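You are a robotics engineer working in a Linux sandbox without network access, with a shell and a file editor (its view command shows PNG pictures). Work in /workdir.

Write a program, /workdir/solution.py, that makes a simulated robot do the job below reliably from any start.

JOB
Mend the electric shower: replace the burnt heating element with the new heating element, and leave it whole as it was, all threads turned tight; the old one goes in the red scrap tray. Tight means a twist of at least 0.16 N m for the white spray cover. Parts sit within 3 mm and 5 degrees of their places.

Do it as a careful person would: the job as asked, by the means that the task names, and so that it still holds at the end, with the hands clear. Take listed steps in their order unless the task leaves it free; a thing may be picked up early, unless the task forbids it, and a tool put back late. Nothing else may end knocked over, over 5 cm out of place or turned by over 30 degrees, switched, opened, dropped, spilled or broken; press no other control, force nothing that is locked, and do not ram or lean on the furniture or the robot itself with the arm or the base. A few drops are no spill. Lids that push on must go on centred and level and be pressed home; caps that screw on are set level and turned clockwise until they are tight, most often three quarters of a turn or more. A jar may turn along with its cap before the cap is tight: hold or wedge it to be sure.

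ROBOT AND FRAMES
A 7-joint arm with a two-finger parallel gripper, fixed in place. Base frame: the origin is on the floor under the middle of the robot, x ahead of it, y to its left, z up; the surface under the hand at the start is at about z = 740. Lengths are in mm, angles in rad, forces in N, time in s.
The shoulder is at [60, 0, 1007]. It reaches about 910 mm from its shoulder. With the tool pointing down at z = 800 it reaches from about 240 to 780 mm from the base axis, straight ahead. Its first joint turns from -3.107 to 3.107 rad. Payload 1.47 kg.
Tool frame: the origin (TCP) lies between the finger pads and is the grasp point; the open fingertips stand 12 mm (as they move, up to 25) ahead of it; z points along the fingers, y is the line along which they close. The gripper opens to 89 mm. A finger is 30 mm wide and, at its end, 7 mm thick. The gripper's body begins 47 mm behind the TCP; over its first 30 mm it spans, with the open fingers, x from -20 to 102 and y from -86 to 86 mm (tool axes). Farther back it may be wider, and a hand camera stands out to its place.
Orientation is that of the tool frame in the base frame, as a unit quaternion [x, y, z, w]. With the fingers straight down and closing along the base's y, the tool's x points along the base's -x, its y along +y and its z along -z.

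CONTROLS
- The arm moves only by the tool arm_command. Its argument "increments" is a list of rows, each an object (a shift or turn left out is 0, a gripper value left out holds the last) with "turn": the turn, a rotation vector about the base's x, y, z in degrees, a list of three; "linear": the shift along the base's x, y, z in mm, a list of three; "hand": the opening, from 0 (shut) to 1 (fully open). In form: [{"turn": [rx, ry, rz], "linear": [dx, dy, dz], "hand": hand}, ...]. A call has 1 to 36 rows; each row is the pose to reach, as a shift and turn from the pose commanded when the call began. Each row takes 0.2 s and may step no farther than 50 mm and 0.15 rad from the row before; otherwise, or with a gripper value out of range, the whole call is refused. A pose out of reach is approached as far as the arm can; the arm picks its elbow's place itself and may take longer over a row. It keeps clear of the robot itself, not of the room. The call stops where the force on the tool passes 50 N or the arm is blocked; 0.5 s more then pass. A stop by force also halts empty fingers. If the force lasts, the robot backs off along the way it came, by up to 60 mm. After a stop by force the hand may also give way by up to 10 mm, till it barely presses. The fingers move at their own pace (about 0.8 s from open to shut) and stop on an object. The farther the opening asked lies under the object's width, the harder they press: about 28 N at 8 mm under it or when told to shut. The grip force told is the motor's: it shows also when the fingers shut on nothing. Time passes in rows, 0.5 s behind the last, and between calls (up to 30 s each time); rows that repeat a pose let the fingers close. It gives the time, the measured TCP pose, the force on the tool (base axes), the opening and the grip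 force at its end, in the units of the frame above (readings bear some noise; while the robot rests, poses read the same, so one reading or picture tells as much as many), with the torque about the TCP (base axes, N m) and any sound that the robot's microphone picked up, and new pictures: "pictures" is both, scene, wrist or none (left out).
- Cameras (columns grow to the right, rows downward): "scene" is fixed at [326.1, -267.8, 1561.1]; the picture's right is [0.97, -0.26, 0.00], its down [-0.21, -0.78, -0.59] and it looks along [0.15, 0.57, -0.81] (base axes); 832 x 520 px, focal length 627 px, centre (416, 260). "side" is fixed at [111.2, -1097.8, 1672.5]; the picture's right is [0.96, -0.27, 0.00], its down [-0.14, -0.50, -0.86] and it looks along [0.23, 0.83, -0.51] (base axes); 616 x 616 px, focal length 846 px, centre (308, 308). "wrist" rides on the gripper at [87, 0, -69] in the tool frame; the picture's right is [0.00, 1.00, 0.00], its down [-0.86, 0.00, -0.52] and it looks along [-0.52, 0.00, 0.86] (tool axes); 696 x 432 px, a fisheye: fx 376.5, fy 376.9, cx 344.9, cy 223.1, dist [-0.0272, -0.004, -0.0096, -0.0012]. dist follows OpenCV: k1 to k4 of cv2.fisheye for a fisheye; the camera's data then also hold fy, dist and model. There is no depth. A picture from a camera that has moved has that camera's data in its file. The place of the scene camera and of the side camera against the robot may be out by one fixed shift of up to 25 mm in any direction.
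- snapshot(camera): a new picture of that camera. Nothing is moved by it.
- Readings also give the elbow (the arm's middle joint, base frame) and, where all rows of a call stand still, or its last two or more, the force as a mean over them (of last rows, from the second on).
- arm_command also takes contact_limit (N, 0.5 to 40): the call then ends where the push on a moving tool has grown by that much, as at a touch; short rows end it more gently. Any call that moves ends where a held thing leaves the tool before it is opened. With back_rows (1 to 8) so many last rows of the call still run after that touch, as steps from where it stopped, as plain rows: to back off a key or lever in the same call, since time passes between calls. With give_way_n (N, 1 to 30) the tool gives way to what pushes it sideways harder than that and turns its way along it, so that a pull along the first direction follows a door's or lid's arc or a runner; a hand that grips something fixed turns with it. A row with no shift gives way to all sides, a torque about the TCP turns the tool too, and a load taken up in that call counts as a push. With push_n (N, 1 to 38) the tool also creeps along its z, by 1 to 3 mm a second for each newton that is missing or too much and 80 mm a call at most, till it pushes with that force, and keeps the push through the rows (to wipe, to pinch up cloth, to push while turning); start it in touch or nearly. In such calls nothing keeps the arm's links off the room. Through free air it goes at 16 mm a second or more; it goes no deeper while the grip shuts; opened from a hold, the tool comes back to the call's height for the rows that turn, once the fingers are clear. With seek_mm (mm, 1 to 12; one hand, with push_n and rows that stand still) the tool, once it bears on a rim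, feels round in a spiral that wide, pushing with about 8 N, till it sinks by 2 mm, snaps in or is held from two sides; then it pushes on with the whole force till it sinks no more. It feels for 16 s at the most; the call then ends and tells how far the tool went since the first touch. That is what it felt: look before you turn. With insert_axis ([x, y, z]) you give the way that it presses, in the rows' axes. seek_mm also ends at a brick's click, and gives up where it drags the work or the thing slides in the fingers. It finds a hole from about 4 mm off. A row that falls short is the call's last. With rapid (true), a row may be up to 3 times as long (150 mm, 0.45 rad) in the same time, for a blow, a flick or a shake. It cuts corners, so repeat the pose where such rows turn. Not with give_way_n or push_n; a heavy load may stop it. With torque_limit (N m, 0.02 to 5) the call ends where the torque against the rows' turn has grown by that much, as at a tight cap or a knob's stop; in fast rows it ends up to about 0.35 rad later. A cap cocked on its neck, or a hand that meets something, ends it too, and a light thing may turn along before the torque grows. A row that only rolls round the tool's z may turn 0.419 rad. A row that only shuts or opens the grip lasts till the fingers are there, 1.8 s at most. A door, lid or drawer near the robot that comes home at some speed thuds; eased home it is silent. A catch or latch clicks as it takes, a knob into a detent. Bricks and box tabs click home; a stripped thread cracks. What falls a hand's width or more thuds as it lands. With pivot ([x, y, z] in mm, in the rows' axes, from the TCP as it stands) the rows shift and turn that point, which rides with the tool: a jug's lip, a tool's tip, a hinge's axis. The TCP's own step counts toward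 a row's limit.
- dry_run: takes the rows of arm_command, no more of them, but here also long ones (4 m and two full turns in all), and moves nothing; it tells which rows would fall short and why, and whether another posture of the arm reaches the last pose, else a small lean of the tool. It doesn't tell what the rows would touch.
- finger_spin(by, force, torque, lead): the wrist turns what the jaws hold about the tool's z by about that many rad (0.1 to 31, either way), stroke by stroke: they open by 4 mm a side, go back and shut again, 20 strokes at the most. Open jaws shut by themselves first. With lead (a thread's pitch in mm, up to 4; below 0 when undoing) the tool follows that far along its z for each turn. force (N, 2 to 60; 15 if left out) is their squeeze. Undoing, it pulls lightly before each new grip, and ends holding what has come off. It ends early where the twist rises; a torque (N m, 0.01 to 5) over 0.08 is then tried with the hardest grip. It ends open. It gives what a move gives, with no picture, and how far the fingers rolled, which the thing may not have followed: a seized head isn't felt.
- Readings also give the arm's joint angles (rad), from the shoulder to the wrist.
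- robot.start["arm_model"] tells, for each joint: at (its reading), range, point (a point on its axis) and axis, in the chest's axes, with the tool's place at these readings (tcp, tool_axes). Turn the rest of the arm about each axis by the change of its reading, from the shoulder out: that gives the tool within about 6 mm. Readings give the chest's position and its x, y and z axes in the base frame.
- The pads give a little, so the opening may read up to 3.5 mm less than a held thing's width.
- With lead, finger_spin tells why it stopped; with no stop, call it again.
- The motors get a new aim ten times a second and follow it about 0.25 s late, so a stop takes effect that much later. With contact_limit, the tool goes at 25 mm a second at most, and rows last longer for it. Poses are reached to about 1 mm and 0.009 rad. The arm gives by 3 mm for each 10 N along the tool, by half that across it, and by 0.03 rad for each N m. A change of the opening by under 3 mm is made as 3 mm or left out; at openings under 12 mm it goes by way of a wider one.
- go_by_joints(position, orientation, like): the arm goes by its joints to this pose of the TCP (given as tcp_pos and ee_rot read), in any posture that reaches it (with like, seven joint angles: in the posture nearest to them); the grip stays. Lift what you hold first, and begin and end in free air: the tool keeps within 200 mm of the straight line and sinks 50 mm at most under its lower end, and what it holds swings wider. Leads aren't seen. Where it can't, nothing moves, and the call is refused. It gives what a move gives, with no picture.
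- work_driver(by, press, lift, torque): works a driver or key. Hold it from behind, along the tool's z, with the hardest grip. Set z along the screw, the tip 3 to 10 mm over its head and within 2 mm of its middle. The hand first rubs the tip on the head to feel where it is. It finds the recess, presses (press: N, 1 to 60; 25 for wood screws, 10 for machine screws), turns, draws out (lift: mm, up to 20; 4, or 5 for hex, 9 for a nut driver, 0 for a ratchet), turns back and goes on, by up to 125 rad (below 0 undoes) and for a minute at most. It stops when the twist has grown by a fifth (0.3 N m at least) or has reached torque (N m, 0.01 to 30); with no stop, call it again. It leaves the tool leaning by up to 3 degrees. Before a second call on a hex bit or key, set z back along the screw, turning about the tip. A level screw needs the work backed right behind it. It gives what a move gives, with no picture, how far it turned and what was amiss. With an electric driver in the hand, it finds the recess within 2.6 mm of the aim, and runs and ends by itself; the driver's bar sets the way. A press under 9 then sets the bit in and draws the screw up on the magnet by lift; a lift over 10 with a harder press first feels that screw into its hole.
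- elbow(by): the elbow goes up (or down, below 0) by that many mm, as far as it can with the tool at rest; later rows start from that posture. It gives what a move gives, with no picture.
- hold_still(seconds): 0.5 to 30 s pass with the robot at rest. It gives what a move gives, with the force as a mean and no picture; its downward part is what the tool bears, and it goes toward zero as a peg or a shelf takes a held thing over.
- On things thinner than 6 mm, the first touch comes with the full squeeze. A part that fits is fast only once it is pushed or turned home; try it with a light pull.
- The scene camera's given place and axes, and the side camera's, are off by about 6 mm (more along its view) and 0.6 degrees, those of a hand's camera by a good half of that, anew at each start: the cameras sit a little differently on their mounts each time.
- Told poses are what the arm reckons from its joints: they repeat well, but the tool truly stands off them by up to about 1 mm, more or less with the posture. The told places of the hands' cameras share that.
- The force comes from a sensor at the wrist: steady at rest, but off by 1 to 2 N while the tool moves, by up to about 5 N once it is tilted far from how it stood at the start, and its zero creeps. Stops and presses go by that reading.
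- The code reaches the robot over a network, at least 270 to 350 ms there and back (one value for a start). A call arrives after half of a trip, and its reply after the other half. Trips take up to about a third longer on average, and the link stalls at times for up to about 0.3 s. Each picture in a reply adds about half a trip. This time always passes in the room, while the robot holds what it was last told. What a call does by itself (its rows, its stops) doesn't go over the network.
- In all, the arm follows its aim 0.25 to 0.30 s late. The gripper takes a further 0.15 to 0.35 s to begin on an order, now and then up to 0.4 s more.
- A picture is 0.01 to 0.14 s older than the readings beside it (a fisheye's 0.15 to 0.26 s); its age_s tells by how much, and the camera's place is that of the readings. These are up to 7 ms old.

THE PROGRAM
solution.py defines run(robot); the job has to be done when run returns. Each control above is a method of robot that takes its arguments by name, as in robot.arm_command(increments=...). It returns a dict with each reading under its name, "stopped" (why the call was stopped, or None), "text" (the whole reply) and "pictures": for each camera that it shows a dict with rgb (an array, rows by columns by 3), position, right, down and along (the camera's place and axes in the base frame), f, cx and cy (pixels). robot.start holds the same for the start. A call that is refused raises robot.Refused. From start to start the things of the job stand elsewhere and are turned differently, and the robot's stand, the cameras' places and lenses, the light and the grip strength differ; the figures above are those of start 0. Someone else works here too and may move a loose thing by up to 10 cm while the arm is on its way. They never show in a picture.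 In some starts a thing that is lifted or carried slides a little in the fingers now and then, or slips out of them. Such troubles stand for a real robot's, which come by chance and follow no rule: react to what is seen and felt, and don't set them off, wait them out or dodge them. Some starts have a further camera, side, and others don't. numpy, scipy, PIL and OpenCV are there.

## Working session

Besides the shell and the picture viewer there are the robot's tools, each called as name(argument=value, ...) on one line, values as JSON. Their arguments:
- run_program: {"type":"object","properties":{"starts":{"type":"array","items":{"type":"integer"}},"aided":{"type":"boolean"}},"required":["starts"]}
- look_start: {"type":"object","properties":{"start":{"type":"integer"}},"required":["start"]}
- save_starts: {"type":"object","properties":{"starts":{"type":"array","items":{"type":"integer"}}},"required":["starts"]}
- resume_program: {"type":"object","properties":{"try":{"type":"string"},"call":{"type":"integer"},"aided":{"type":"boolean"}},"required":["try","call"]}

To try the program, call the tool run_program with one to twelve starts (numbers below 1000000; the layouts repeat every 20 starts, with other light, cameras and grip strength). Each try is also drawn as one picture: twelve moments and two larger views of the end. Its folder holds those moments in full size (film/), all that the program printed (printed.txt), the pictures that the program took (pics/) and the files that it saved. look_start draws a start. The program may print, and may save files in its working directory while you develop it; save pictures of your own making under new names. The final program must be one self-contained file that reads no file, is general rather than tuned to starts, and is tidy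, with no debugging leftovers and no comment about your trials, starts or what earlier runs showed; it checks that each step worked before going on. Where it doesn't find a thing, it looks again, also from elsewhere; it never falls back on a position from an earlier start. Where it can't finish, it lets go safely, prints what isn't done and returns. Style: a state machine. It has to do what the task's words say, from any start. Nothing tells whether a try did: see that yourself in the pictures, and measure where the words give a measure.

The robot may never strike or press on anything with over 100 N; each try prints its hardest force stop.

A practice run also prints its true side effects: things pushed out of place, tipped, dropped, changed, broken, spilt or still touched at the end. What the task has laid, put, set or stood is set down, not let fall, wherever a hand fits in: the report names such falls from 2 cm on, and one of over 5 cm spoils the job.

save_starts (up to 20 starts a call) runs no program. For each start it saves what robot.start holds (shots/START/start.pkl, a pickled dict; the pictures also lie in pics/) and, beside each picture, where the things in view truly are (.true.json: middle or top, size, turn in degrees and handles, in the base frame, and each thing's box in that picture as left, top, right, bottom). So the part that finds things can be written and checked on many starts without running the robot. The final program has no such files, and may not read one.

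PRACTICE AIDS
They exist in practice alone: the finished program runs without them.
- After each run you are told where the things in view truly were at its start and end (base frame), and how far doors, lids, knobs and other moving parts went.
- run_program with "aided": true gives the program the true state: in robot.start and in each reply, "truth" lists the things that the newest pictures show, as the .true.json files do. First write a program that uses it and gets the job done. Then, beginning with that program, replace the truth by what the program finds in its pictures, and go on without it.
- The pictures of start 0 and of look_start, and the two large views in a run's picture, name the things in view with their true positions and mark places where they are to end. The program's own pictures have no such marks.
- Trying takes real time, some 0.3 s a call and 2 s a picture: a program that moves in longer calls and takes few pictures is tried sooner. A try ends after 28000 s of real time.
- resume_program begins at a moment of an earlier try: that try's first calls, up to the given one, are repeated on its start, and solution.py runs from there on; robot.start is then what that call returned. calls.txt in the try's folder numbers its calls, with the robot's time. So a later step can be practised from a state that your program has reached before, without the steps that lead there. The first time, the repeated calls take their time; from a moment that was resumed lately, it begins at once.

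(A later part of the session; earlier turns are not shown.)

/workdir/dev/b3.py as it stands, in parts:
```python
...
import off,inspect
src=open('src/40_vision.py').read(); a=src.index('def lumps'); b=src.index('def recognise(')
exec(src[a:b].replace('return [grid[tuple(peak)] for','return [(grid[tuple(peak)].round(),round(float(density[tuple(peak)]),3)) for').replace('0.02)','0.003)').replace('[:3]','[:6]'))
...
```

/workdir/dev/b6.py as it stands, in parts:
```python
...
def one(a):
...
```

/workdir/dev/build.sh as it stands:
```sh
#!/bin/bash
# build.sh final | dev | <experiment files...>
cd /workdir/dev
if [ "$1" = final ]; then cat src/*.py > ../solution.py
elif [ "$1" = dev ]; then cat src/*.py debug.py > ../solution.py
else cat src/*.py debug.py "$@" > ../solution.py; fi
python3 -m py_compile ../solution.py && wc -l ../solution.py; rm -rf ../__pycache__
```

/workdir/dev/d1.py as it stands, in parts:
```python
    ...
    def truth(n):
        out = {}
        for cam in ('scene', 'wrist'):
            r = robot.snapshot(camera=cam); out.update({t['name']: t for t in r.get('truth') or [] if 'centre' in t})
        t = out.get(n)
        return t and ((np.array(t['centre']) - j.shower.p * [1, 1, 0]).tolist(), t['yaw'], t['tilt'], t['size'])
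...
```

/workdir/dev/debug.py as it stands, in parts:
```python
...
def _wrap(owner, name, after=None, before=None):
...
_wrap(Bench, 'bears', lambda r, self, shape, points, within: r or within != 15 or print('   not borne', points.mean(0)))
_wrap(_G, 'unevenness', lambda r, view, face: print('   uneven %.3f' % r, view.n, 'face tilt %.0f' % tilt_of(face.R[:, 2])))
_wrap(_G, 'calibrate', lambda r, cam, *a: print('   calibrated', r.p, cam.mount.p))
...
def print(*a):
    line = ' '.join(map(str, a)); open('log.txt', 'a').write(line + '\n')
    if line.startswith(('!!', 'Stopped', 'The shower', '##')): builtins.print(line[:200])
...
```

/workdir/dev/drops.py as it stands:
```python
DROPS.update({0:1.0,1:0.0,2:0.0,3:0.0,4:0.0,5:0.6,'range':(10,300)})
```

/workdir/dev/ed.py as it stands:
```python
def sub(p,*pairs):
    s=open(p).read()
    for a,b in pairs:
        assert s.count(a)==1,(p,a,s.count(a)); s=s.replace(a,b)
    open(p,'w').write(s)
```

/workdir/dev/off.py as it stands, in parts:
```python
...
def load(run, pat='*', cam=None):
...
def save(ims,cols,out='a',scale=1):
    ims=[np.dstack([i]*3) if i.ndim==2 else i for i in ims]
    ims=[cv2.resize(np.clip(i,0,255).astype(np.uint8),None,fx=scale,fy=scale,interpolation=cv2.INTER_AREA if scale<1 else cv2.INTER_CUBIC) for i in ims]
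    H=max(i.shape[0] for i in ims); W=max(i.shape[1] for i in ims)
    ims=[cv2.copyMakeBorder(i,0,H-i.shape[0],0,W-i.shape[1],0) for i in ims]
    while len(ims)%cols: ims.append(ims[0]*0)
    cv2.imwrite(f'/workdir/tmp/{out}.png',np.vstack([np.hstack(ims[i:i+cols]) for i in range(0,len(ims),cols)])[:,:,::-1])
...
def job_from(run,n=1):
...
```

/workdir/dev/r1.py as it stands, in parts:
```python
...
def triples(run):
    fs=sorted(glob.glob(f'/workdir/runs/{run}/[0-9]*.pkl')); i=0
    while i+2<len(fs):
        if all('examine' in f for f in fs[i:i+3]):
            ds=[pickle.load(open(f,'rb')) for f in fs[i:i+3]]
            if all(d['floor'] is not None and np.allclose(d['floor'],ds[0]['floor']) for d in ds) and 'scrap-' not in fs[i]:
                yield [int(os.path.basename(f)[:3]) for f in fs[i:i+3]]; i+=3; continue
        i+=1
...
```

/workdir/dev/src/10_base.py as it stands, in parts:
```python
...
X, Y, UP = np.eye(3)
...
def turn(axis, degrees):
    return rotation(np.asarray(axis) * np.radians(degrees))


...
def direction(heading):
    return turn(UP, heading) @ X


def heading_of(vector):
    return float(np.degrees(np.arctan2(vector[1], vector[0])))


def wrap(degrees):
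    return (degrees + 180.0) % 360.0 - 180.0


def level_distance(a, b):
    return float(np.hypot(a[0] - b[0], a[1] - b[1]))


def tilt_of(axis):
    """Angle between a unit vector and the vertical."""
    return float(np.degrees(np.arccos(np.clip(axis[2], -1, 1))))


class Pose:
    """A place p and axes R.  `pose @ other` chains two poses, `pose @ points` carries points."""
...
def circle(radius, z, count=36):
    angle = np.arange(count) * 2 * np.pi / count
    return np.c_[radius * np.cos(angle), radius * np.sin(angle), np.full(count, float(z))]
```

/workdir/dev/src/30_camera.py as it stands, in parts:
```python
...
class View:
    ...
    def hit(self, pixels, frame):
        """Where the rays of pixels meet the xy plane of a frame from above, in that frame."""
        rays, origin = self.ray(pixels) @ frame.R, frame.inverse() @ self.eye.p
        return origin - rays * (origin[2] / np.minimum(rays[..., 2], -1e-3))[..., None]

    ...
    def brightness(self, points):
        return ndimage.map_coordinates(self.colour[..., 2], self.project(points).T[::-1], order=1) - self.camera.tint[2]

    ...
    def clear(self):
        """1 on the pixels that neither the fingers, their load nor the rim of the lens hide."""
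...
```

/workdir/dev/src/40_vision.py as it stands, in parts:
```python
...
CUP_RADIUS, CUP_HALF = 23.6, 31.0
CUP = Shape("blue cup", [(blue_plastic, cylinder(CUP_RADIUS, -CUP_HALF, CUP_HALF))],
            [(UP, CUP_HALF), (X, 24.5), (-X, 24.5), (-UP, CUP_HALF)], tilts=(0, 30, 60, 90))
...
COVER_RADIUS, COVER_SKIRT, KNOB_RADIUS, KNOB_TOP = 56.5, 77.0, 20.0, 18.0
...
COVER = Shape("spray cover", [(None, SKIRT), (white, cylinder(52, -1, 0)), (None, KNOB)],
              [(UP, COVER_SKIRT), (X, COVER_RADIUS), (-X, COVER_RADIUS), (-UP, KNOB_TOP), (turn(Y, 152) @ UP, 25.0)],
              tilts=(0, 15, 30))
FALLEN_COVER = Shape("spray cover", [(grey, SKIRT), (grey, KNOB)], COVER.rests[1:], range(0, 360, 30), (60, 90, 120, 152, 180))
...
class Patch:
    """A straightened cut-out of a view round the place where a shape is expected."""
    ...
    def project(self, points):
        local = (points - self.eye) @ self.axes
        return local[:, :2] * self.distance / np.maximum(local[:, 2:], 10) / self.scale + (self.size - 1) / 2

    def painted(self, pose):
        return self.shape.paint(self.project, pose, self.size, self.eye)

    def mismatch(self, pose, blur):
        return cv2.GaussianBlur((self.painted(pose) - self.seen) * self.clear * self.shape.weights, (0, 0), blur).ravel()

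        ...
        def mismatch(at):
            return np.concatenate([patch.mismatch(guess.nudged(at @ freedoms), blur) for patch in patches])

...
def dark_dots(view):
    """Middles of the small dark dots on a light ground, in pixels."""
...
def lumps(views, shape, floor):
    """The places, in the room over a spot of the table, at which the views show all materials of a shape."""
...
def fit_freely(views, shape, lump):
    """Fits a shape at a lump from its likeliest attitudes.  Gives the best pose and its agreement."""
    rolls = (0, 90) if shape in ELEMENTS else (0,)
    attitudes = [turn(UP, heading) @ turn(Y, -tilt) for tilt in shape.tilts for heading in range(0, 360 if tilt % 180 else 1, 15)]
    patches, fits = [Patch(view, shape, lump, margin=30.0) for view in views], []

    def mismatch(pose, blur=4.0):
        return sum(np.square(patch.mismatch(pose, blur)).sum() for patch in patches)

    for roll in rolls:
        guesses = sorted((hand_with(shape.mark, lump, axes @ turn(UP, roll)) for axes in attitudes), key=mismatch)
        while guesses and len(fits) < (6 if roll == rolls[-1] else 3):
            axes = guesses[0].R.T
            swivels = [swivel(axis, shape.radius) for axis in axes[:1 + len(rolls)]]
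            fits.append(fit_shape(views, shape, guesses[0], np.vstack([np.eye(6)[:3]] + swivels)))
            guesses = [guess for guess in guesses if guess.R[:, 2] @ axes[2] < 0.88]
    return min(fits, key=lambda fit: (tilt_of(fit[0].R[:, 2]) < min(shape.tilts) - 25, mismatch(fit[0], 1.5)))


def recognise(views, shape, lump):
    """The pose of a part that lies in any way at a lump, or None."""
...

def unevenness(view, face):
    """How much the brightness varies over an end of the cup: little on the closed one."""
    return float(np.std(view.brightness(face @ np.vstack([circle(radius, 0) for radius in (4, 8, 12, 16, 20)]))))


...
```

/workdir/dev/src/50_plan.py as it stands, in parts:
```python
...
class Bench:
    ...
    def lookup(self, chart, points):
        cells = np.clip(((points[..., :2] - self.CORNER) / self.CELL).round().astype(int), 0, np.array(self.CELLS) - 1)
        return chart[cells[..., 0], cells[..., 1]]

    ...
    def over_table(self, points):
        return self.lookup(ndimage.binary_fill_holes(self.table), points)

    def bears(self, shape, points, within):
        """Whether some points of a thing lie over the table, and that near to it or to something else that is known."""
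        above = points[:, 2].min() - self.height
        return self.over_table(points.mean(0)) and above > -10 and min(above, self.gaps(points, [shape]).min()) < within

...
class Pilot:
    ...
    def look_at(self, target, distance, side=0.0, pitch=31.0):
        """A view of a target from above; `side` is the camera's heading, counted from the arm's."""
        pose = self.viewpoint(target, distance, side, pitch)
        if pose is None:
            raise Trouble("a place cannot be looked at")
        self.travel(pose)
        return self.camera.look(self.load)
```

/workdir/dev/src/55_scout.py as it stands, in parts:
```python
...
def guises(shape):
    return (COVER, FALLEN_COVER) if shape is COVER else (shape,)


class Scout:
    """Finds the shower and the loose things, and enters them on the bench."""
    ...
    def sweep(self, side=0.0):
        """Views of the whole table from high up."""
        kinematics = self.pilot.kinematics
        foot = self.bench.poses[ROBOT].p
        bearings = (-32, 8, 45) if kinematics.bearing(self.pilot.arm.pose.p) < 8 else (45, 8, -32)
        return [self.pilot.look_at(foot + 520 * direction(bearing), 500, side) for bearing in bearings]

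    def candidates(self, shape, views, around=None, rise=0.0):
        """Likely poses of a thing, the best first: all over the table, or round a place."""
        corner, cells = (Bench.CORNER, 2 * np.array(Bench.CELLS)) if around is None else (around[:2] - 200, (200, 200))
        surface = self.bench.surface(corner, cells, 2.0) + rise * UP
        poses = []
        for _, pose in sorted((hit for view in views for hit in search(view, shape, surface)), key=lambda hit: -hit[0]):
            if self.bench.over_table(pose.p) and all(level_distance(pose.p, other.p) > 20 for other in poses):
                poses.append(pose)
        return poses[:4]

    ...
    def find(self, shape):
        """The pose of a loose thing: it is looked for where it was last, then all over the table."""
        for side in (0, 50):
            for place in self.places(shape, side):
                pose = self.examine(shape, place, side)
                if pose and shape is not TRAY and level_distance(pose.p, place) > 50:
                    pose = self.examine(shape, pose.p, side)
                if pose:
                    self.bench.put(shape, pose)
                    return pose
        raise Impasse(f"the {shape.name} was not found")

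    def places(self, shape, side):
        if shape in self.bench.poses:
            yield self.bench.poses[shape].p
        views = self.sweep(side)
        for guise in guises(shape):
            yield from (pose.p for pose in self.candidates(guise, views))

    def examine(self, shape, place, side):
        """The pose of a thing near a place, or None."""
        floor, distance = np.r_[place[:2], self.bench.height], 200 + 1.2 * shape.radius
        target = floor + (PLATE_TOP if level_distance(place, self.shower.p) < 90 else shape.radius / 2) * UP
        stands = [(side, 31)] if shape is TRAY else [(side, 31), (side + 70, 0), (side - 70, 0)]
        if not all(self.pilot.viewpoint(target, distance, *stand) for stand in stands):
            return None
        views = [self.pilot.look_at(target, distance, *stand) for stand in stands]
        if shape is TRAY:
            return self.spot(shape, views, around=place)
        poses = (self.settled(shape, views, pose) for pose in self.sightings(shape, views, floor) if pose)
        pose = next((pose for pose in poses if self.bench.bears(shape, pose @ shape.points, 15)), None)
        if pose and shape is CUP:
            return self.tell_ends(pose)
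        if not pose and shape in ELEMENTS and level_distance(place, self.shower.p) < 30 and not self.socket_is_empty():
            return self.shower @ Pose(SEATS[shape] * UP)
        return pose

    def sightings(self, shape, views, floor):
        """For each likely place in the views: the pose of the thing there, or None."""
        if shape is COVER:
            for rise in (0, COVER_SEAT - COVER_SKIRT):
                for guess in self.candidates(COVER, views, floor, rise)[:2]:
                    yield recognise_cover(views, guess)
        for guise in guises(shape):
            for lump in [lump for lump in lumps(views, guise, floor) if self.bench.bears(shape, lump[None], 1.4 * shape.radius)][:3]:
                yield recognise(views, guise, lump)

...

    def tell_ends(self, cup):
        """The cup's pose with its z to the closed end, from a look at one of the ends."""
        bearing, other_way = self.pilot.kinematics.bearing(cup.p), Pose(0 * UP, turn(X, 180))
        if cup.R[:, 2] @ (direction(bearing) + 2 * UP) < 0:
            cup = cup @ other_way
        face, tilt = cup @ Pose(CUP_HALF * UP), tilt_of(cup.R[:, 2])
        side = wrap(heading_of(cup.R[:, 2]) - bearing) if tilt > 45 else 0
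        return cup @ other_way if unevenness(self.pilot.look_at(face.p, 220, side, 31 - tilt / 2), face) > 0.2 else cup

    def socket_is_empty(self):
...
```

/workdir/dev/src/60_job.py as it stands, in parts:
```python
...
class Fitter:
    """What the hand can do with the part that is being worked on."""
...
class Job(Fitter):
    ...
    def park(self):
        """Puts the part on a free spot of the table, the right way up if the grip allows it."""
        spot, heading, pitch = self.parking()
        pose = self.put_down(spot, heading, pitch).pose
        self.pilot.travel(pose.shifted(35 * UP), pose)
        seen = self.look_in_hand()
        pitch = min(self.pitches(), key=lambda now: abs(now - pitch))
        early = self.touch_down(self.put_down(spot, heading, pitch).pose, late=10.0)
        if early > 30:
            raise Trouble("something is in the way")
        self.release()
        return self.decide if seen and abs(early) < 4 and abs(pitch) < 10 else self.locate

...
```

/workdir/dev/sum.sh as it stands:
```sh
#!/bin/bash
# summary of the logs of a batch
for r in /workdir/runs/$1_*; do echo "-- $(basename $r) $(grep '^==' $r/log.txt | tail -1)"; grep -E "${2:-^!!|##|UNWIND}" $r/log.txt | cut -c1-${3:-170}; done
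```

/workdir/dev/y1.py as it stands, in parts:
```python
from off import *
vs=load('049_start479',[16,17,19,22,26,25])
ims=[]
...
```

View /workdir/tmp/a.png

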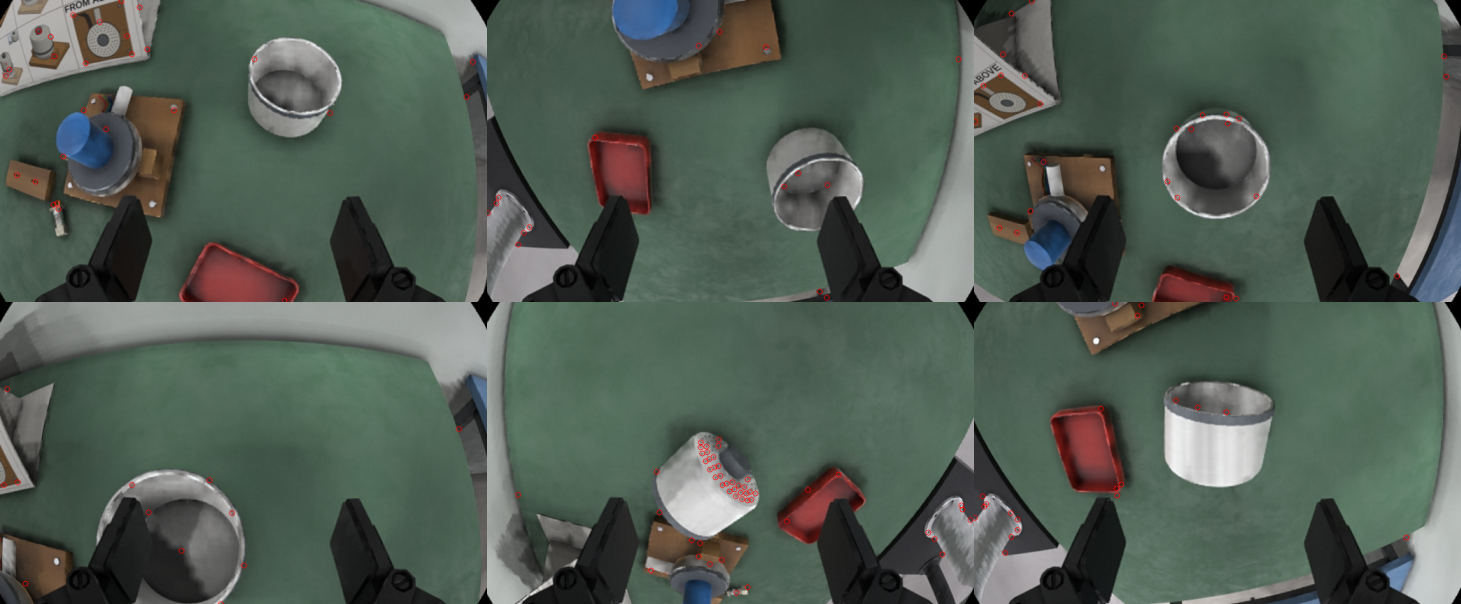

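```bash
cd /workdir/dev; python3 - <<'EOF'
from ed import sub
sub('src/40_vision.py',
("    return min(fits, key=lambda fit: (tilt_of(fit[0].R[:, 2]) < min(shape.tilts) - 25, mismatch(fit[0], 1.5)))",
 "    return min(fits, key=lambda fit: mismatch(fit[0], 1.5))"),
('''def unevenness(view, face):
    """How much the brightness varies over an end of the cup: little on the closed one."""
    return float(np.std(view.brightness(face @ np.vstack([circle(radius, 0) for radius in (4, 8, 12, 16, 20)]))))
''','''def is_closed_end(view, shape, face):
    """The closed end of the cup is evenly bright; that of the cover has the spray holes."""
    if shape is CUP:
        return np.std(view.brightness(face @ np.vstack([circle(radius, 0) for radius in (4, 8, 12, 16, 20)]))) < 0.2
    return np.sum(np.linalg.norm(view.hit(dark_dots(view), face), axis=1) < 52) >= 16
'''))
sub('src/50_plan.py',
('''    def bears(self, shape, points, within):''','''    def confine(self, view):
        """Leaves out of a view the pixels that have anything but the table behind them."""
        spots = view.hit(np.moveaxis(np.indices(view.clear.shape)[::-1], 0, 2), Pose(self.height * UP))
        view.clear *= self.lookup(ndimage.binary_erosion(self.table, iterations=3), spots)
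        return view

    def bears(self, shape, points, within):'''))
sub('src/55_scout.py',
("        for side in (0, 50):","        for side in (0, 75):"),
("        views = self.sweep(side)\n        for guise in guises(shape):","        views = [self.bench.confine(view) for view in self.sweep(side)]\n        for guise in guises(shape):"),
("        views = [self.pilot.look_at(target, distance, *stand) for stand in stands]","        views = [self.bench.confine(self.pilot.look_at(target, distance, *stand)) for stand in stands]"),
("            return self.tell_ends(pose)","            return self.tell_ends(CUP, pose)"),
("                yield recognise(views, guise, lump)","""                pose = recognise(views, guise, lump)
                yield self.tell_ends(COVER, pose) if pose and guise is FALLEN_COVER else pose"""),
('''    def tell_ends(self, cup):
        """The cup's pose with its z to the closed end, from a look at one of the ends."""
        bearing, other_way = self.pilot.kinematics.bearing(cup.p), Pose(0 * UP, turn(X, 180))
        if cup.R[:, 2] @ (direction(bearing) + 2 * UP) < 0:
            cup = cup @ other_way
        face, tilt = cup @ Pose(CUP_HALF * UP), tilt_of(cup.R[:, 2])
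        side = wrap(heading_of(cup.R[:, 2]) - bearing) if tilt > 45 else 0
        return cup @ other_way if unevenness(self.pilot.look_at(face.p, 220, side, 31 - tilt / 2), face) > 0.2 else cup
''','''    def tell_ends(self, shape, pose):
        """The pose of the cup or the cover with its z to the closed end, from a look at one of the ends."""
        top, bottom = (CUP_HALF, -CUP_HALF) if shape is CUP else (-2.0, -COVER_SKIRT)
        bearing, other_way = self.pilot.kinematics.bearing(pose.p), Pose((top + bottom) * UP, turn(X, 180))
        if pose.R[:, 2] @ (direction(bearing) + 2 * UP) < 0:
            pose = pose @ other_way
        face, tilt = pose @ Pose(top * UP), tilt_of(pose.R[:, 2])
        side = wrap(heading_of(pose.R[:, 2]) - bearing) if tilt > 45 else 0
        return pose if is_closed_end(self.pilot.look_at(face.p, 220, side, 31 - tilt / 2), shape, face) else pose @ other_way
'''))
sub('debug.py',
("_wrap(_G, 'unevenness', lambda r, view, face: print('   uneven %.3f' % r, view.n, 'face tilt %.0f' % tilt_of(face.R[:, 2])))",
 "_wrap(_G, 'is_closed_end', lambda r, view, shape, face: print('   closed end', r, '%.3f' % np.std(view.brightness(face @ np.vstack([circle(radius, 0) for radius in (4, 8, 12, 16, 20)]))), np.sum(np.linalg.norm(view.hit(dark_dots(view), face), axis=1) < 52), view.n, 'face tilt %.0f' % tilt_of(face.R[:, 2])))"))
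EOF
cat b6.py; cat r1.py
```

```text
from r1 import *
import multiprocessing as mp
def one(a):
    run,idx=a; vs=load(run,idx); floor=vs[0].d['floor']; T={}
    for v in vs: T.update(v.truth)
    t=T.get('white spray cover')
    if not t or np.abs(np.array(t['centre'])-floor)[:2].max()>100: return
    out=[]
    def fs(views,shape,*a,**k):
        r=_fs(views,shape,*a,**k); ps=[Patch(v,shape,np.array(t['centre'],float),30) for v in views]
        out.append('%.0f:%.2f/%.0f'%(tilt_of(r[0].R[:,2]),r[1][0],sum(np.square(p.mismatch(r[0],1.5)).sum() for p in ps))); return r
    G['fit_shape']=fs
    L=[l for l in lumps(vs,FALLEN_COVER,floor) if l[0]>200 and l[2]<860][:1]
    r=L and recognise(vs,FALLEN_COVER,L[0])
    return f"{run} {idx[0]} true {t['tilt']} lump {L and (L[0]-t['centre']).round()} -> {r and ((r@[0,0,-29.5]-t['centre']).round(1),round(tilt_of(r.R[:,2])))} {' '.join(out)}".replace('array','')
from r1 import _fs
jobs=[(run,idx) for run in ('046_start468','046_start475','046_start479','040_start11','040_start18') for idx in [i for i in triples(run) if 'cover' in load(run,i[:1])[0].d['part']][:9]]
with mp.Pool(2) as P:
    for r in P.imap(one,jobs):
        if r: print(r)
from off import *
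import off
G=off.__dict__
NAMES = {'blue cup': 'blue chamber cup', 'spray cover': 'white spray cover'}
_fs=fit_shape; LOG=[]
def fs(views,shape,*a,**k):
    r=_fs(views,shape,*a,**k); LOG.append((round(float(r[1][0]),2),[round(float(x),2) for x in r[1]])); return r
G['fit_shape']=fs
def triples(run):
    fs=sorted(glob.glob(f'/workdir/runs/{run}/[0-9]*.pkl')); i=0
    while i+2<len(fs):
        if all('examine' in f for f in fs[i:i+3]):
            ds=[pickle.load(open(f,'rb')) for f in fs[i:i+3]]
            if all(d['floor'] is not None and np.allclose(d['floor'],ds[0]['floor']) for d in ds) and 'scrap-' not in fs[i]:
                yield [int(os.path.basename(f)[:3]) for f in fs[i:i+3]]; i+=3; continue
        i+=1
def report(run,idx,shape):
    vs=load(run,idx); floor=vs[0].d['floor']; T={}
    for v in vs: T.update(v.truth)
    t=T.get(NAMES.get(shape.name,shape.name)); LOG.clear(); t0=time.time()
    lf=next((v.truth['leaflet']['centre'] for v in load(run,[0,1,2,3]) if 'leaflet' in v.truth),[2000,0,0]); b=Bench(floor[2]); g=b.surface()
    b.table=(g[...,0]>190)&~((g[...,0]>lf[0]-95)&(np.abs(g[...,1]-lf[1])<230)); s=Scout.__new__(Scout); s.bench=b; b.put(SHOWER_BODY,Pose(*vs[0].d['shower']))
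    r=next((p for p in (s.settled(shape,vs,p) for p in s.sightings(shape,vs,floor) if p) if b.bears(shape,p@shape.points,15)),None); dt=time.time()-t0
    near=t and np.abs(np.array(t['centre'])-floor)[:2].max()<100
    c=r and r@([0,0,-29.5] if 'cover' in shape.name else [0,0,0])
    best=max([l[0] for l in LOG] or [0])
    if r is None and not near: return '' if best<0.5 else f'{run} {idx[0]} {shape.name[:5]} rejected {max(LOG)}'
    return ' '.join(map(str,(run,idx[0],shape.name[:5],'near' if near else 'far ','MISSED' if r is None else ('%s'%(t and (c-t['centre']).round(1))+' tilt %.0f/%s roll %.0f'%(tilt_of(r.R[:,2]),t and t['tilt'],np.degrees(np.arcsin(abs(r.R[2,1]))))),best,[float(x) for x in LOG[-1][1]] if LOG else '','%.0fs'%dt,r and np.array([v.brightness(r@np.outer(np.arange(-10,11),UP)).mean() for v in vs]))))
def job(a):
    run,idx,k=a; return report(run,idx,[BURNT_ELEMENT,NEW_ELEMENT,COVER,FALLEN_COVER,CUP][k])
if __name__=='__main__':
  cv2.setNumThreads(1); jobs=[]
  for arg in sys.argv[1:]:
    run,*only=arg.split(':'); only=[int(x) for x in only[0].split(',')] if only else None
    for idx in triples(run):
        if only and idx[0] not in only: continue
        part=load(run,idx[:1])[0].d['part']
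        jobs+=[(run,idx,k) for k in ([4] if 'cup' in part else [2] if 'cover' in part else [0,1])]
  import multiprocessing as mp
  with mp.Pool(2) as P:
    for r in P.imap(job,jobs):
        if r: print(r)
```

```bash
cd /workdir/dev; export OMP_NUM_THREADS=1; cat > y2.py <<'EOF'
from r1 import *
import multiprocessing as mp
def one(a):
    run,idx=a; vs=load(run,idx); floor=vs[0].d['floor']; T={}
    j=job_from(run,1); b=j.bench
    vs=[b.confine(v) for v in vs]
    for v in vs: T.update(v.truth)
    t=T.get('white spray cover')
    near = t and np.abs(np.array(t['centre'])-floor)[:2].max()<110
    L=[l for l in lumps(vs,FALLEN_COVER,floor) if b.bears(COVER,l[None],1.4*COVER.radius)][:3]
    rs=[recognise(vs,FALLEN_COVER,l) for l in L]
    if not near and not any(rs): return
    return f"{run} {idx[0]} near {near} true {t and t['tilt']} lumps {len(L)} -> {[r and (t and (r@[0,0,-29.5]-t['centre']).round(1),round(tilt_of(r.R[:,2]))) for r in rs]}".replace('array','')
jobs=[(run,idx) for run in ('046_start468','046_start475','046_start479','049_start468','049_start479','049_start505') for idx in [i for i in triples(run) if 'cover' in load(run,i[:1])[0].d['part']][:9]]
with mp.Pool(2) as P:
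    for r in P.imap(one,jobs):
        if r: print(r)
for run in ('046_start468','046_start475','049_start468','049_start505'):
    j=job_from(run,1); vs=[j.bench.confine(v) for v in load(run,'locate-sweep')[:6]]
    print(run,[v.truth.get('white spray cover',{}).get('centre') for v in vs])
    for k in (0,3):
        for g in guises(COVER): print('  ',g.kinds[0].__name__,[pose.p[:2].round().tolist() for pose in j.scout.candidates(g, vs[k:k+3])])
EOF
time python3 y2.py
```

```text
046_start468 25 near True true 180 lumps 1 -> [(([-0.6,  0.4,  1.8]), 178)]
046_start468 28 near True true 180 lumps 1 -> [(([-0.8,  0.2,  2. ]), 178)]
046_start468 32 near True true 180 lumps 1 -> [(([0.1, 0.3, 2.4]), 180)]
046_start468 36 near True true 180 lumps 1 -> [(([-0.2,  0.3,  2. ]), 179)]
046_start468 39 near True true 180 lumps 1 -> [(([-0.5,  0.2,  2.2]), 179)]
046_start468 43 near True true 180 lumps 1 -> [(([-0.5,  0.2,  1.9]), 179)]
046_start468 46 near True true 180 lumps 1 -> [(([-0.6,  0.3,  2.2]), 179)]
046_start475 16 near False true 180 lumps 2 -> [None, (([  0.4, -11.3,   5.8]), 113)]
046_start475 28 near True true 180 lumps 1 -> [(([-0.1,  1.1,  3.2]), 179)]
046_start475 31 near True true 180 lumps 1 -> [(([0.5, 0.4, 2.7]), 179)]
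046_start475 34 near True true 180 lumps 1 -> [(([0.2, 0.6, 2.7]), 179)]
046_start475 37 near False true 180 lumps 2 -> [None, (([632.7,  13.6,  28.7]), 91)]
046_start475 40 near False true 180 lumps 1 -> [(([0.3, 0. , 0.7]), 179)]
046_start475 43 near False true 180 lumps 2 -> [None, (([1.2, 0.3, 0.5]), 180)]
046_start479 107 near True true 180 lumps 1 -> [(([-0.8, -1.3,  1.3]), 179)]
046_start479 111 near True true 180 lumps 1 -> [(([-1.1, -1.1,  1.3]), 178)]
046_start479 114 near True true 180 lumps 1 -> [(([-1.8, -1.4,  0.9]), 178)]
046_start479 118 near True true 180 lumps 1 -> [(([-0.8, -1. ,  1.9]), 179)]
046_start479 121 near True true 180 lumps 1 -> [(([-0.7, -1.4,  1.3]), 179)]
049_start468 37 near False true 90 lumps 1 -> [(([-1. ,  0.1,  1.5]), 91)]
049_start479 16 near True true 180 lumps 2 -> [(([-1. , -1.1,  1.1]), 179), None]
049_start479 19 near True true 180 lumps 1 -> [(([-3.1, -1.4,  0.7]), 176)]
049_start479 24 near True true 90 lumps 1 -> [(([ 7.5, 17.4, -0.9]), 93)]
049_start479 27 near True true 90 lumps 1 -> [(([ 7. , 16.8, -1.3]), 92)]
049_start479 31 near True true 90 lumps 1 -> [(([ 7.1, 17. , -1.5]), 92)]
049_start479 35 near True true 90 lumps 1 -> [(([ 7. , 16.9, -1.8]), 92)]
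049_start479 39 near True true 90 lumps 1 -> [(([ 7.2, 17. , -1.1]), 90)]
049_start479 43 near True true 90 lumps 1 -> [(([ 7.1, 16.9, -1.1]), 90)]
049_start479 47 near True true 90 lumps 1 -> [(([ 6.9, 17. , -1.6]), 92)]
046_start468 [[583.0, -134.0, 787.0], [583.0, -134.0, 787.0], [583.0, -134.0, 787.0]]
   white [[594.0, -160.0]]
   grey [[614.0, -120.0], [546.0, -124.0], [604.0, -162.0], [606.0, -82.0]]
   white []
   grey []
046_start475 [[263.0, 353.0, 787.0], [263.0, 353.0, 787.0], [263.0, 353.0, 787.0], [263.0, 353.0, 787.0], [263.0, 353.0, 787.0], [263.0, 353.0, 787.0]]
   white []
   grey [[320.0, 354.0], [594.0, 190.0], [554.0, 256.0], [530.0, 224.0]]
   white []
   grey [[320.0, 354.0], [284.0, 296.0], [350.0, 316.0], [340.0, 190.0]]
049_start468 [[250.0, -148.0, 797.0], [250.0, -148.0, 797.0], [250.0, -148.0, 797.0], [250.0, -148.0, 797.0], [250.0, -148.0, 797.0], [250.0, -148.0, 797.0]]
   white []
   grey [[540.0, 242.0], [594.0, 232.0], [266.0, -158.0], [334.0, -196.0]]
   white []
   grey [[540.0, 242.0], [578.0, 306.0], [574.0, 280.0], [506.0, 356.0]]
049_start505 [[-368.0, 378.0, 48.0], [-368.0, 378.0, 48.0], [-368.0, 378.0, 48.0], [-368.0, 378.0, 48.0], [-368.0, 378.0, 48.0], [-368.0, 378.0, 48.0]]
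   white []
   grey [[542.0, 154.0], [572.0, 182.0], [510.0, 280.0], [574.0, 260.0]]
   white []
   grey [[540.0, 156.0], [582.0, 254.0], [502.0, 254.0], [572.0, 186.0]]
real	1m37.014s
user	2m49.644s
sys	0m3.207s
```

```bash
cd /workdir/dev; export OMP_NUM_THREADS=1; cat > y3.py <<'EOF'
from r1 import *
ims=[]
for run,idx in (('046_start475',[37,38,39]),('046_start475',[16,17,18])):
    vs=load(run,idx); floor=vs[0].d['floor']; j=job_from(run,1); b=j.bench
    vs=[b.confine(v) for v in vs]
    L=[l for l in lumps(vs,FALLEN_COVER,floor) if b.bears(COVER,l[None],1.4*COVER.radius)][:3]
    rs=[recognise(vs,FALLEN_COVER,l) for l in L]; print(floor,L,LOG[-8:])
    r=rs[1]; print(r.p, b.bears(COVER,r@COVER.points,15))
    for v in vs:
        im=(v.rgb*(0.4+0.6*v.clear[...,None])).astype(np.uint8)
        for p in v.project(r@COVER.points): cv2.circle(im,tuple(p.round().astype(int).tolist()),1,(255,0,0),-1)
        ims.append(im)
        pt=Patch(v,FALLEN_COVER,r.p); a=pt.painted(r); print('  seen share',(a*pt.clear).sum()/a.sum())
save(ims,3,'a',0.7)
EOF
python3 y3.py
```

```text
[782. 354. 741.] [array([662.  , 302.22, 759.  ]), array([880.3 , 315.86, 772.64])] [(0.87, [0.87]), (0.81, [0.81]), (0.87, [0.87]), (0.88, [0.88]), (0.86, [0.86]), (0.9, [0.9]), (0.91, [0.91]), (0.89, [0.89])]
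[900.15 395.79 815.35] False
  seen share 0.07158947
  seen share 0.0029883264
  seen share 0.09280553
[431.72 416.07 741.  ] [array([530.02, 296.07, 799.93]), array([311.72, 350.65, 854.51])] [(0.91, [0.91]), (0.91, [0.91]), (0.92, [0.92]), (0.91, [0.91]), (0.91, [0.91]), (0.92, [0.92]), (0.91, [0.91]), (0.92, [0.92])]
[259.27 314.9  781.2 ] False
  seen share 0.48613364
  seen share 0.8750802
  seen share 0.43554592
```

View /workdir/tmp/a.png

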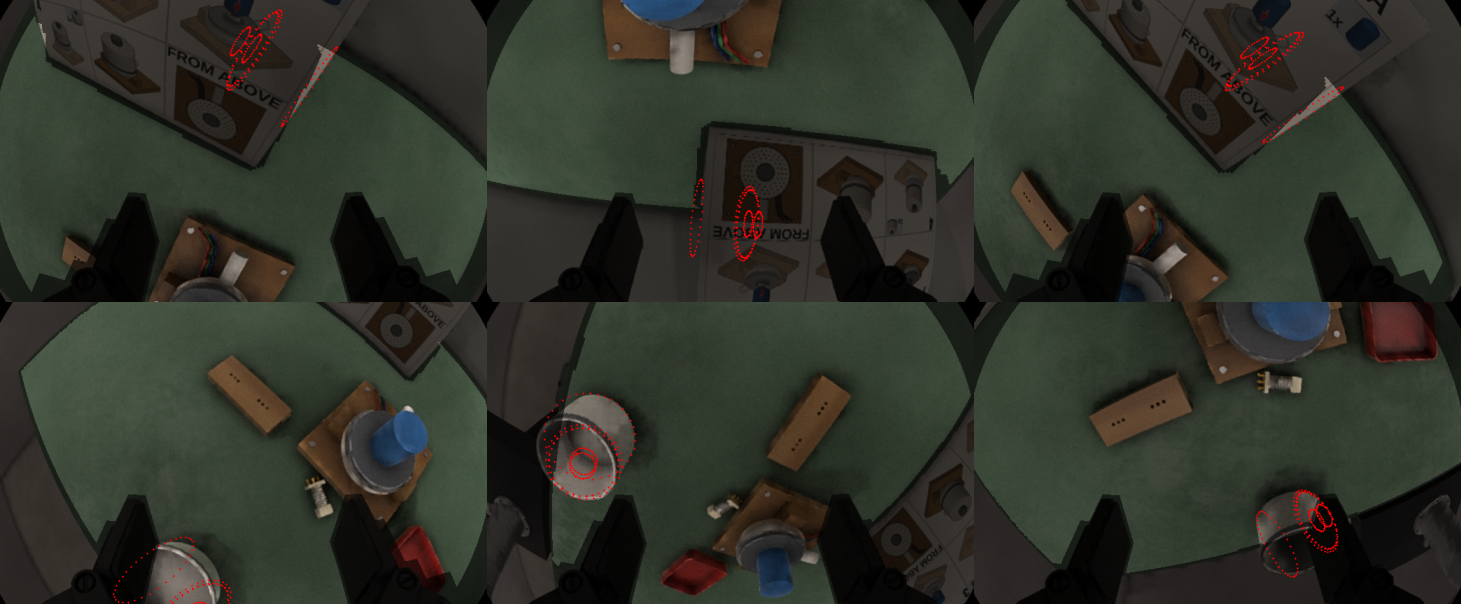

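```bash
cd /workdir/dev; python3 - <<'EOF'
from ed import sub
sub('src/55_scout.py',
("    def candidates(self, shape, views, around=None, rise=0.0):","    def candidates(self, shape, views, around=None, rise=0.0, apart=20.0):"),
("all(level_distance(pose.p, other.p) > 20 for other in poses)","all(level_distance(pose.p, other.p) > apart for other in poses)"),
("self.candidates(guise, views))","self.candidates(guise, views, apart=90.0))"),
("""                yield self.tell_ends(COVER, pose) if pose and guise is FALLEN_COVER else pose""",
"""                if pose and self.bench.over_table(pose.p):
                    yield self.tell_ends(COVER, pose) if guise is FALLEN_COVER else pose"""))
EOF
cat >> debug.py <<'EOF'
EOF
./build.sh drops.py
```

```text
1860 ../solution.py
```

run_program(starts=[468,479,516,518], aided=true)

```text
start 468: the program ran to its end; ended at 798 s after 359 calls; force stops 0; side effects: none; picture: runs/050_start468/film.png
truly, at the start (base frame, mm): new heating element middle [472.0, 357.0, 749.0], turned 151.0 degrees; white spray cover middle [570.0, 350.0, 850.0], turned -90.0 degrees; red scrap tray top [593.0, 170.0, 744.0], turned -79.0 degrees; red scrap tray middle [593.0, 170.0, 754.0], turned -79.0 degrees
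truly, at the end (base frame, mm): new heating element middle [570.0, 350.0, 838.0], turned 91.0 degrees; white spray cover middle [570.0, 350.0, 850.0], turned 144.0 degrees; burnt heating element middle [597.0, 163.0, 753.0], turned 11.0 degrees; red scrap tray top [593.0, 171.0, 744.0], turned -79.0 degrees; red scrap tray middle [593.0, 171.0, 754.0], turned -79.0 degrees; element board middle [510.0, 540.0, 749.0], turned -90.0 degrees; leaflet middle [827.0, 622.0, 873.0], turned -80.0 degrees
## drop 0 at [-112. -180.  270.] -> (array([-248., -312.,   47.]), 0)
!! 0 park: the part has slipped from the fingers (test) | p [ 420.  110. 1011.] op 52 call 103
## drop 5 at [-198. -250.  274.] -> (array([-143., -194.,   47.]), 0)
!! 5 set_on: the part has slipped from the fingers (test) | p [ 421.  163. 1015.] op 52 call 277
The shower is mended.

start 479: the program ran to its end; ended at 820 s after 363 calls; force stops 0; side effects: none; picture: runs/050_start479/film.png
truly, at the start (base frame, mm): new heating element middle [464.0, 341.0, 749.0], turned -61.0 degrees; white spray cover middle [570.0, 250.0, 850.0], turned -90.0 degrees; red scrap tray top [425.0, 50.0, 744.0], turned -110.0 degrees
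truly, at the end (base frame, mm): new heating element middle [570.0, 250.0, 838.0], turned 92.0 degrees; white spray cover middle [570.0, 250.0, 850.0], turned 159.0 degrees; burnt heating element middle [424.0, 58.0, 753.0], turned 161.0 degrees; red scrap tray top [425.0, 50.0, 744.0], turned -110.0 degrees; element board middle [510.0, 440.0, 749.0], turned -90.0 degrees; red scrap tray middle [425.0, 50.0, 754.0], turned -110.0 degrees; leaflet middle [808.0, 478.0, 873.0], turned -79.0 degrees
## drop 0 at [  0.   0. 240.] -> (array([ -0.,   1., 116.]), 0)
!! 0 park: the part has slipped from the fingers (test) | p [ 573.  219. 1010.] op 52 call 85
## drop 5 at [  30. -239.  242.] -> (array([   4., -259.,   47.]), 0)
!! 5 set_on: the part has slipped from the fingers (test) | p [ 596.   44. 1015.] op 52 call 271
The shower is mended.

start 516: the program ran to its end; ended at 923 s after 414 calls; force stops 0; side effects: none; picture: runs/050_start516/film.png
truly, at the start (base frame, mm): new heating element middle [437.0, 349.0, 749.0], turned -108.0 degrees; white spray cover middle [570.0, 250.0, 850.0], turned -90.0 degrees; red scrap tray top [505.0, 56.0, 744.0], turned -119.0 degrees; red scrap tray middle [505.0, 56.0, 754.0], turned -119.0 degrees
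truly, at the end (base frame, mm): new heating element middle [570.0, 250.0, 838.0], turned 90.0 degrees; white spray cover middle [570.0, 250.0, 850.0], turned -25.0 degrees; burnt heating element middle [498.0, 46.0, 753.0], turned -29.0 degrees; red scrap tray top [505.0, 56.0, 744.0], turned -119.0 degrees; element board middle [510.0, 440.0, 749.0], turned -90.0 degrees; red scrap tray middle [505.0, 56.0, 754.0], turned -119.0 degrees; leaflet middle [867.0, 526.0, 873.0], turned -94.0 degrees
## drop 0 at [  0.  -0. 240.] -> (array([  0.,   0., 115.]), 0)
!! 0 park: the part has slipped from the fingers (test) | p [ 557.  216. 1010.] op 52 call 99
!! 0 park: the part has slipped from the fingers | p [ 550.  203. 1009.] op 6 call 131
!! 4 pick: the blue cup has moved | p [315. 447. 920.] op 89 call 281
## drop 5 at [-150. -380.  131.] -> (array([-147., -390.,   46.]), 0)
!! 5 pick: the part has slipped from the fingers (test) | p [ 419. -131.  884.] op 52 call 332
The shower is mended.

start 518: the program ran to its end; ended at 435 s after 171 calls; force stops 0; side effects: none; picture: runs/050_start518/film.png
truly, at the start (base frame, mm): new heating element middle [435.0, 387.0, 749.0], turned -11.0 degrees; white spray cover middle [570.0, 250.0, 850.0], turned -90.0 degrees; red scrap tray top [471.0, 55.0, 744.0], turned -100.0 degrees; element board middle [510.0, 440.0, 749.0], turned -90.0 degrees; red scrap tray middle [471.0, 55.0, 754.0], turned -100.0 degrees
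truly, at the end (base frame, mm): new heating element middle [435.0, 387.0, 749.0], turned -11.0 degrees; white spray cover middle [950.0, -140.0, 796.0], turned -1.0 degrees; red scrap tray top [467.0, 49.0, 744.0], turned -99.0 degrees; red scrap tray middle [467.0, 49.0, 754.0], turned -99.0 degrees
## drop 0 at [-16. -35. 269.] -> (array([ 128., -395.,   57.]), 90)
!! 0 park: the part has slipped from the fingers (test) | p [ 524.  145. 1010.] op 52 call 98
!! 0 pick: there is no room for the hand with the spray cover | p [ 895. -129.  919.] op 89 call 139
!! 0 pick: there is no room for the hand with the spray cover | p [ 884. -131.  916.] op 89 call 154
!! 0 pick: there is no room for the hand with the spray cover | p [ 722. -164.  904.] op 89 call 168
Stopped: there is no room for the hand with the spray cover.  Not done: taking the spray cover off; taking the blue cup off; putting the burnt heating element into the scrap tray; plugging the new hea
```

```bash
cd /workdir/dev; ./sum.sh 050 'closed end|UNWIND'
```

```text
-- 050_start468 == inspect spray t=794 call 357
   UNWIND [492.4 132.  988.4] [ 1.43 -0.16 -1.08  2.06 -0.15  1.16  0.12]
-- 050_start479 == inspect spray t=816 call 361
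   UNWIND [617.  119.5 985.2] [ 0.99  0.52 -1.02  1.54  0.45  1.33 -1.38]
   UNWIND [634.3 147.2 915.9] [ 0.71  0.91 -0.6   0.99  0.02  1.67 -0.97]
-- 050_start516 == inspect spray t=919 call 412
   UNWIND [ 604.9  146.4 1010.6] [ 1.2   0.74 -1.4   1.48  0.72  1.52  0.65]
   closed end True 0.091 2 32 face tilt 0
   UNWIND [523.5  22.5 888. ] [ 1.1   0.16 -1.08  2.19  0.18  0.88  1.01]
   closed end True 0.080 0 47 face tilt 0
   closed end True 0.087 1 51 face tilt 0
   closed end True 0.074 0 55 face tilt 0
   UNWIND [468.8 -69.3 987.9] [ 1.   -0.41 -1.03  2.17 -0.38  1.22 -0.72]
-- 050_start518 == give_up spray t=429 call 168
   UNWIND [ 817.6 -121.2  991. ] [ 0.4   1.02 -1.04  0.98  0.64  1.01  0.36]
   closed end False 0.043 1 25 face tilt 78
   closed end False 0.089 4 29 face tilt 24
   closed end False 0.080 1 33 face tilt 14
   closed end False 0.038 0 37 face tilt 89
```

```bash
cd /workdir/runs; grep -v '^   q' 050_start518/log.txt | sed -n '/drop 0/,$p' | head -40 | cut -c1-190
```

```text
## drop 0 at [-16. -35. 269.] -> (array([ 128., -395.,   57.]), 90)
!! 0 park: the part has slipped from the fingers (test) | p [ 524.  145. 1010.] op 52 call 98
    : [119.0, 18.0, 1297.9] | joints allow a turn about the tool's z of: [1.92, -4.189] | 
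== recover spray t=242 call 98
   release spray cover [ 524.5  145.4 1009.8] T -0.01
== locate spray t=248 call 101
   examined 19 spray cover None truth ([950.0, -140.0, 796.0], -1.0, 90) agree [0.53]
   UNWIND [ 817.6 -121.2  991. ] [ 0.4   1.02 -1.04  0.98  0.64  1.01  0.36]
   unwound [-0.12  0.05 -0.04  1.57  0.01  1.52 -0.  ]
   closed end False 0.043 1 25 face tilt 78
   measure 22 spray cover at [ 950.9 -141.2  796.8] tilt 90.0 err [ 0.9 -1.2  0.8] (yaw -1.0 tilt 90) 
   examined 26 spray cover at [ 950.9 -141.2  796.8] tilt 90.0 err [ 0.9 -1.2  0.8] (yaw -1.0 tilt 90) agree [0.97]
   closed end False 0.089 4 29 face tilt 24
   examined 30 spray cover at [ 952.6 -153.4  785.6] tilt 156.3 err [  2.6 -13.4 -10.4] (yaw -1.0 tilt 90) agree [0.86]
== pick spray t=354 call 139
!! 0 pick: there is no room for the hand with the spray cover | p [ 895. -129.  919.] op 89 call 139
== recover spray t=354 call 139
   release spray cover [ 895.  -129.   919.1] T -0.05
== locate spray t=359 call 142
   closed end False 0.080 1 33 face tilt 14
   examined 34 spray cover at [ 953.6 -150.   786.9] tilt 166.4 err [  3.6 -10.   -9.1] (yaw -1.0 tilt 90) agree [0.88]
== pick spray t=394 call 154
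!! 0 pick: there is no room for the hand with the spray cover | p [ 884. -131.  916.] op 89 call 154
== recover spray t=394 call 154
   release spray cover [ 883.8 -130.8  916.4] T -0.08
== locate spray t=399 call 157
   closed end False 0.038 0 37 face tilt 89
   measure 34 spray cover at [ 951.8 -140.2  796.8] tilt 90.0 err [ 1.8 -0.2  0.8] (yaw -1.0 tilt 90) 
   examined 38 spray cover at [ 951.8 -140.2  796.8] tilt 90.0 err [ 1.8 -0.2  0.8] (yaw -1.0 tilt 90) agree [0.95]
== pick spray t=429 call 168
!! 0 pick: there is no room for the hand with the spray cover | p [ 722. -164.  904.] op 89 call 168
== give_up spray t=429 call 168
   release spray cover [ 721.6 -163.8  904.1] T -0.04
Stopped: there is no room for the hand with the spray cover.  Not done: taking the spray cover off; taking the blue cup off; putting the burnt heating element into the scrap tray; plugging t
```

```bash
cd /workdir/dev; python3 - <<'EOF'
from ed import sub
sub('src/60_job.py',
("        return self.decide if seen and abs(early) < 4 and abs(pitch) < 10 else self.locate",
 "        as_planned = self.tries == 1 and seen and abs(early) < 4 and abs(pitch) < 10\n        return self.decide if as_planned else self.locate"))
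EOF
cat > exp.py <<'EOF'
_LAID = {}
_pit = Fitter.pitches
def _pitches(self):
    if self.step in (0, 1) and not _LAID.get(self.step): return [59.0 if self.step == 0 else 55.0]
    return _pit(self)
Fitter.pitches = _pitches
_wrap(Fitter, 'release', after=lambda r, self: _LAID.__setitem__(self.step, True))
_te = Scout.tell_ends
def _tell(self, shape, pose):
    r = _te(self, shape, pose)
    if shape is CUP and not _LAID.get('lied'):
        _LAID['lied'] = True; print('## lied'); return r @ Pose(0 * UP, turn(X, 180))
    return r
Scout.tell_ends = _tell
EOF
./build.sh exp.py
```

```text
1874 ../solution.py
```

run_program(starts=[523,524,529,530], aided=true)

```text
start 523: the program ran to its end; ended at 1013 s after 428 calls; force stops 0; side effects: none; picture: runs/051_start523/film.png
truly, at the start (base frame, mm): new heating element middle [578.0, 621.0, 749.0], turned 125.0 degrees; white spray cover middle [570.0, 400.0, 850.0], turned -90.0 degrees; red scrap tray top [397.0, 313.0, 744.0], turned -105.0 degrees; red scrap tray middle [397.0, 313.0, 754.0], turned -105.0 degrees
truly, at the end (base frame, mm): new heating element middle [570.0, 400.0, 838.0], turned 90.0 degrees; white spray cover middle [570.0, 400.0, 850.0], turned 110.0 degrees; burnt heating element middle [399.0, 321.0, 753.0], turned 166.0 degrees; red scrap tray top [397.0, 313.0, 744.0], turned -105.0 degrees; red scrap tray middle [397.0, 313.0, 754.0], turned -105.0 degrees; element board middle [510.0, 590.0, 749.0], turned -90.0 degrees; leaflet middle [829.0, 517.0, 873.0], turned -85.0 degrees
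## lied
The shower is mended.

start 524: the program ran to its end; ended at 1571 s after 695 calls; force stops 0; side effects: none; picture: runs/051_start524/film.png
truly, at the start (base frame, mm): new heating element middle [449.0, -140.0, 749.0], turned 102.0 degrees; white spray cover middle [570.0, -350.0, 850.0], turned -90.0 degrees; red scrap tray top [448.0, -526.0, 744.0], turned -101.0 degrees; element board middle [510.0, -160.0, 749.0], turned -90.0 degrees; red scrap tray middle [448.0, -526.0, 754.0], turned -101.0 degrees
truly, at the end (base frame, mm): new heating element middle [570.0, -350.0, 838.0], turned 88.0 degrees; white spray cover middle [570.0, -350.0, 850.0], turned 166.0 degrees; burnt heating element middle [442.0, -524.0, 753.0], turned -102.0 degrees; red scrap tray top [448.0, -526.0, 744.0], turned -101.0 degrees; element board middle [510.0, -160.0, 749.0], turned -90.0 degrees; red scrap tray middle [448.0, -526.0, 754.0], turned -101.0 degrees; leaflet middle [763.0, -21.0, 873.0], turned -96.0 degrees
## lied
!! 1 pick: the part has slipped from the fingers | p [512.  98. 822.] op 34 call 374
!! 1 park: the part has slipped from the fingers | p [495.  54. 923.] op 20 call 446
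!! 5 pick: the grip missed the spray cover | p [ 300. -350.  845.] op 0 call 608
The shower is mended.

start 529: the program ran to its end; ended at 990 s after 417 calls; force stops 0; side effects: none; picture: runs/051_start529/film.png
truly, at the start (base frame, mm): new heating element middle [541.0, 152.0, 749.0], turned 85.0 degrees; white spray cover middle [570.0, 50.0, 850.0], turned -90.0 degrees; red scrap tray top [626.0, -150.0, 744.0], turned -75.0 degrees
truly, at the end (base frame, mm): new heating element middle [570.0, 50.0, 838.0], turned 89.0 degrees; white spray cover middle [570.0, 50.0, 850.0], turned -9.0 degrees; burnt heating element middle [633.0, -162.0, 753.0], turned 11.0 degrees; red scrap tray top [626.0, -150.0, 744.0], turned -75.0 degrees; element board middle [510.0, 240.0, 749.0], turned -90.0 degrees; red scrap tray middle [626.0, -150.0, 754.0], turned -75.0 degrees; leaflet middle [785.0, 385.0, 873.0], turned -91.0 degrees
## lied
The shower is mended.

start 530: the program ran to its end; ended at 1121 s after 498 calls; force stops 0; side effects: none; picture: runs/051_start530/film.png
truly, at the start (base frame, mm): new heating element middle [525.0, 455.0, 749.0], turned -87.0 degrees; white spray cover middle [570.0, 350.0, 850.0], turned -90.0 degrees; red scrap tray top [402.0, 239.0, 744.0], turned -116.0 degrees
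truly, at the end (base frame, mm): new heating element middle [570.0, 350.0, 838.0], turned 90.0 degrees; white spray cover middle [570.0, 350.0, 850.0], turned 173.0 degrees; burnt heating element middle [410.0, 250.0, 753.0], turned 154.0 degrees; red scrap tray top [402.0, 239.0, 744.0], turned -116.0 degrees; red scrap tray middle [402.0, 239.0, 754.0], turned -116.0 degrees; element board middle [510.0, 540.0, 749.0], turned -90.0 degrees; leaflet middle [806.0, 634.0, 873.0], turned -89.0 degrees
## lied
!! 3 pick: the part has slipped from the fingers | p [289. 548. 809.] op 0 call 298
!! 3 pick: the grip missed the new heating element | p [293. 538. 767.] op 0 call 315
The shower is mended.
```

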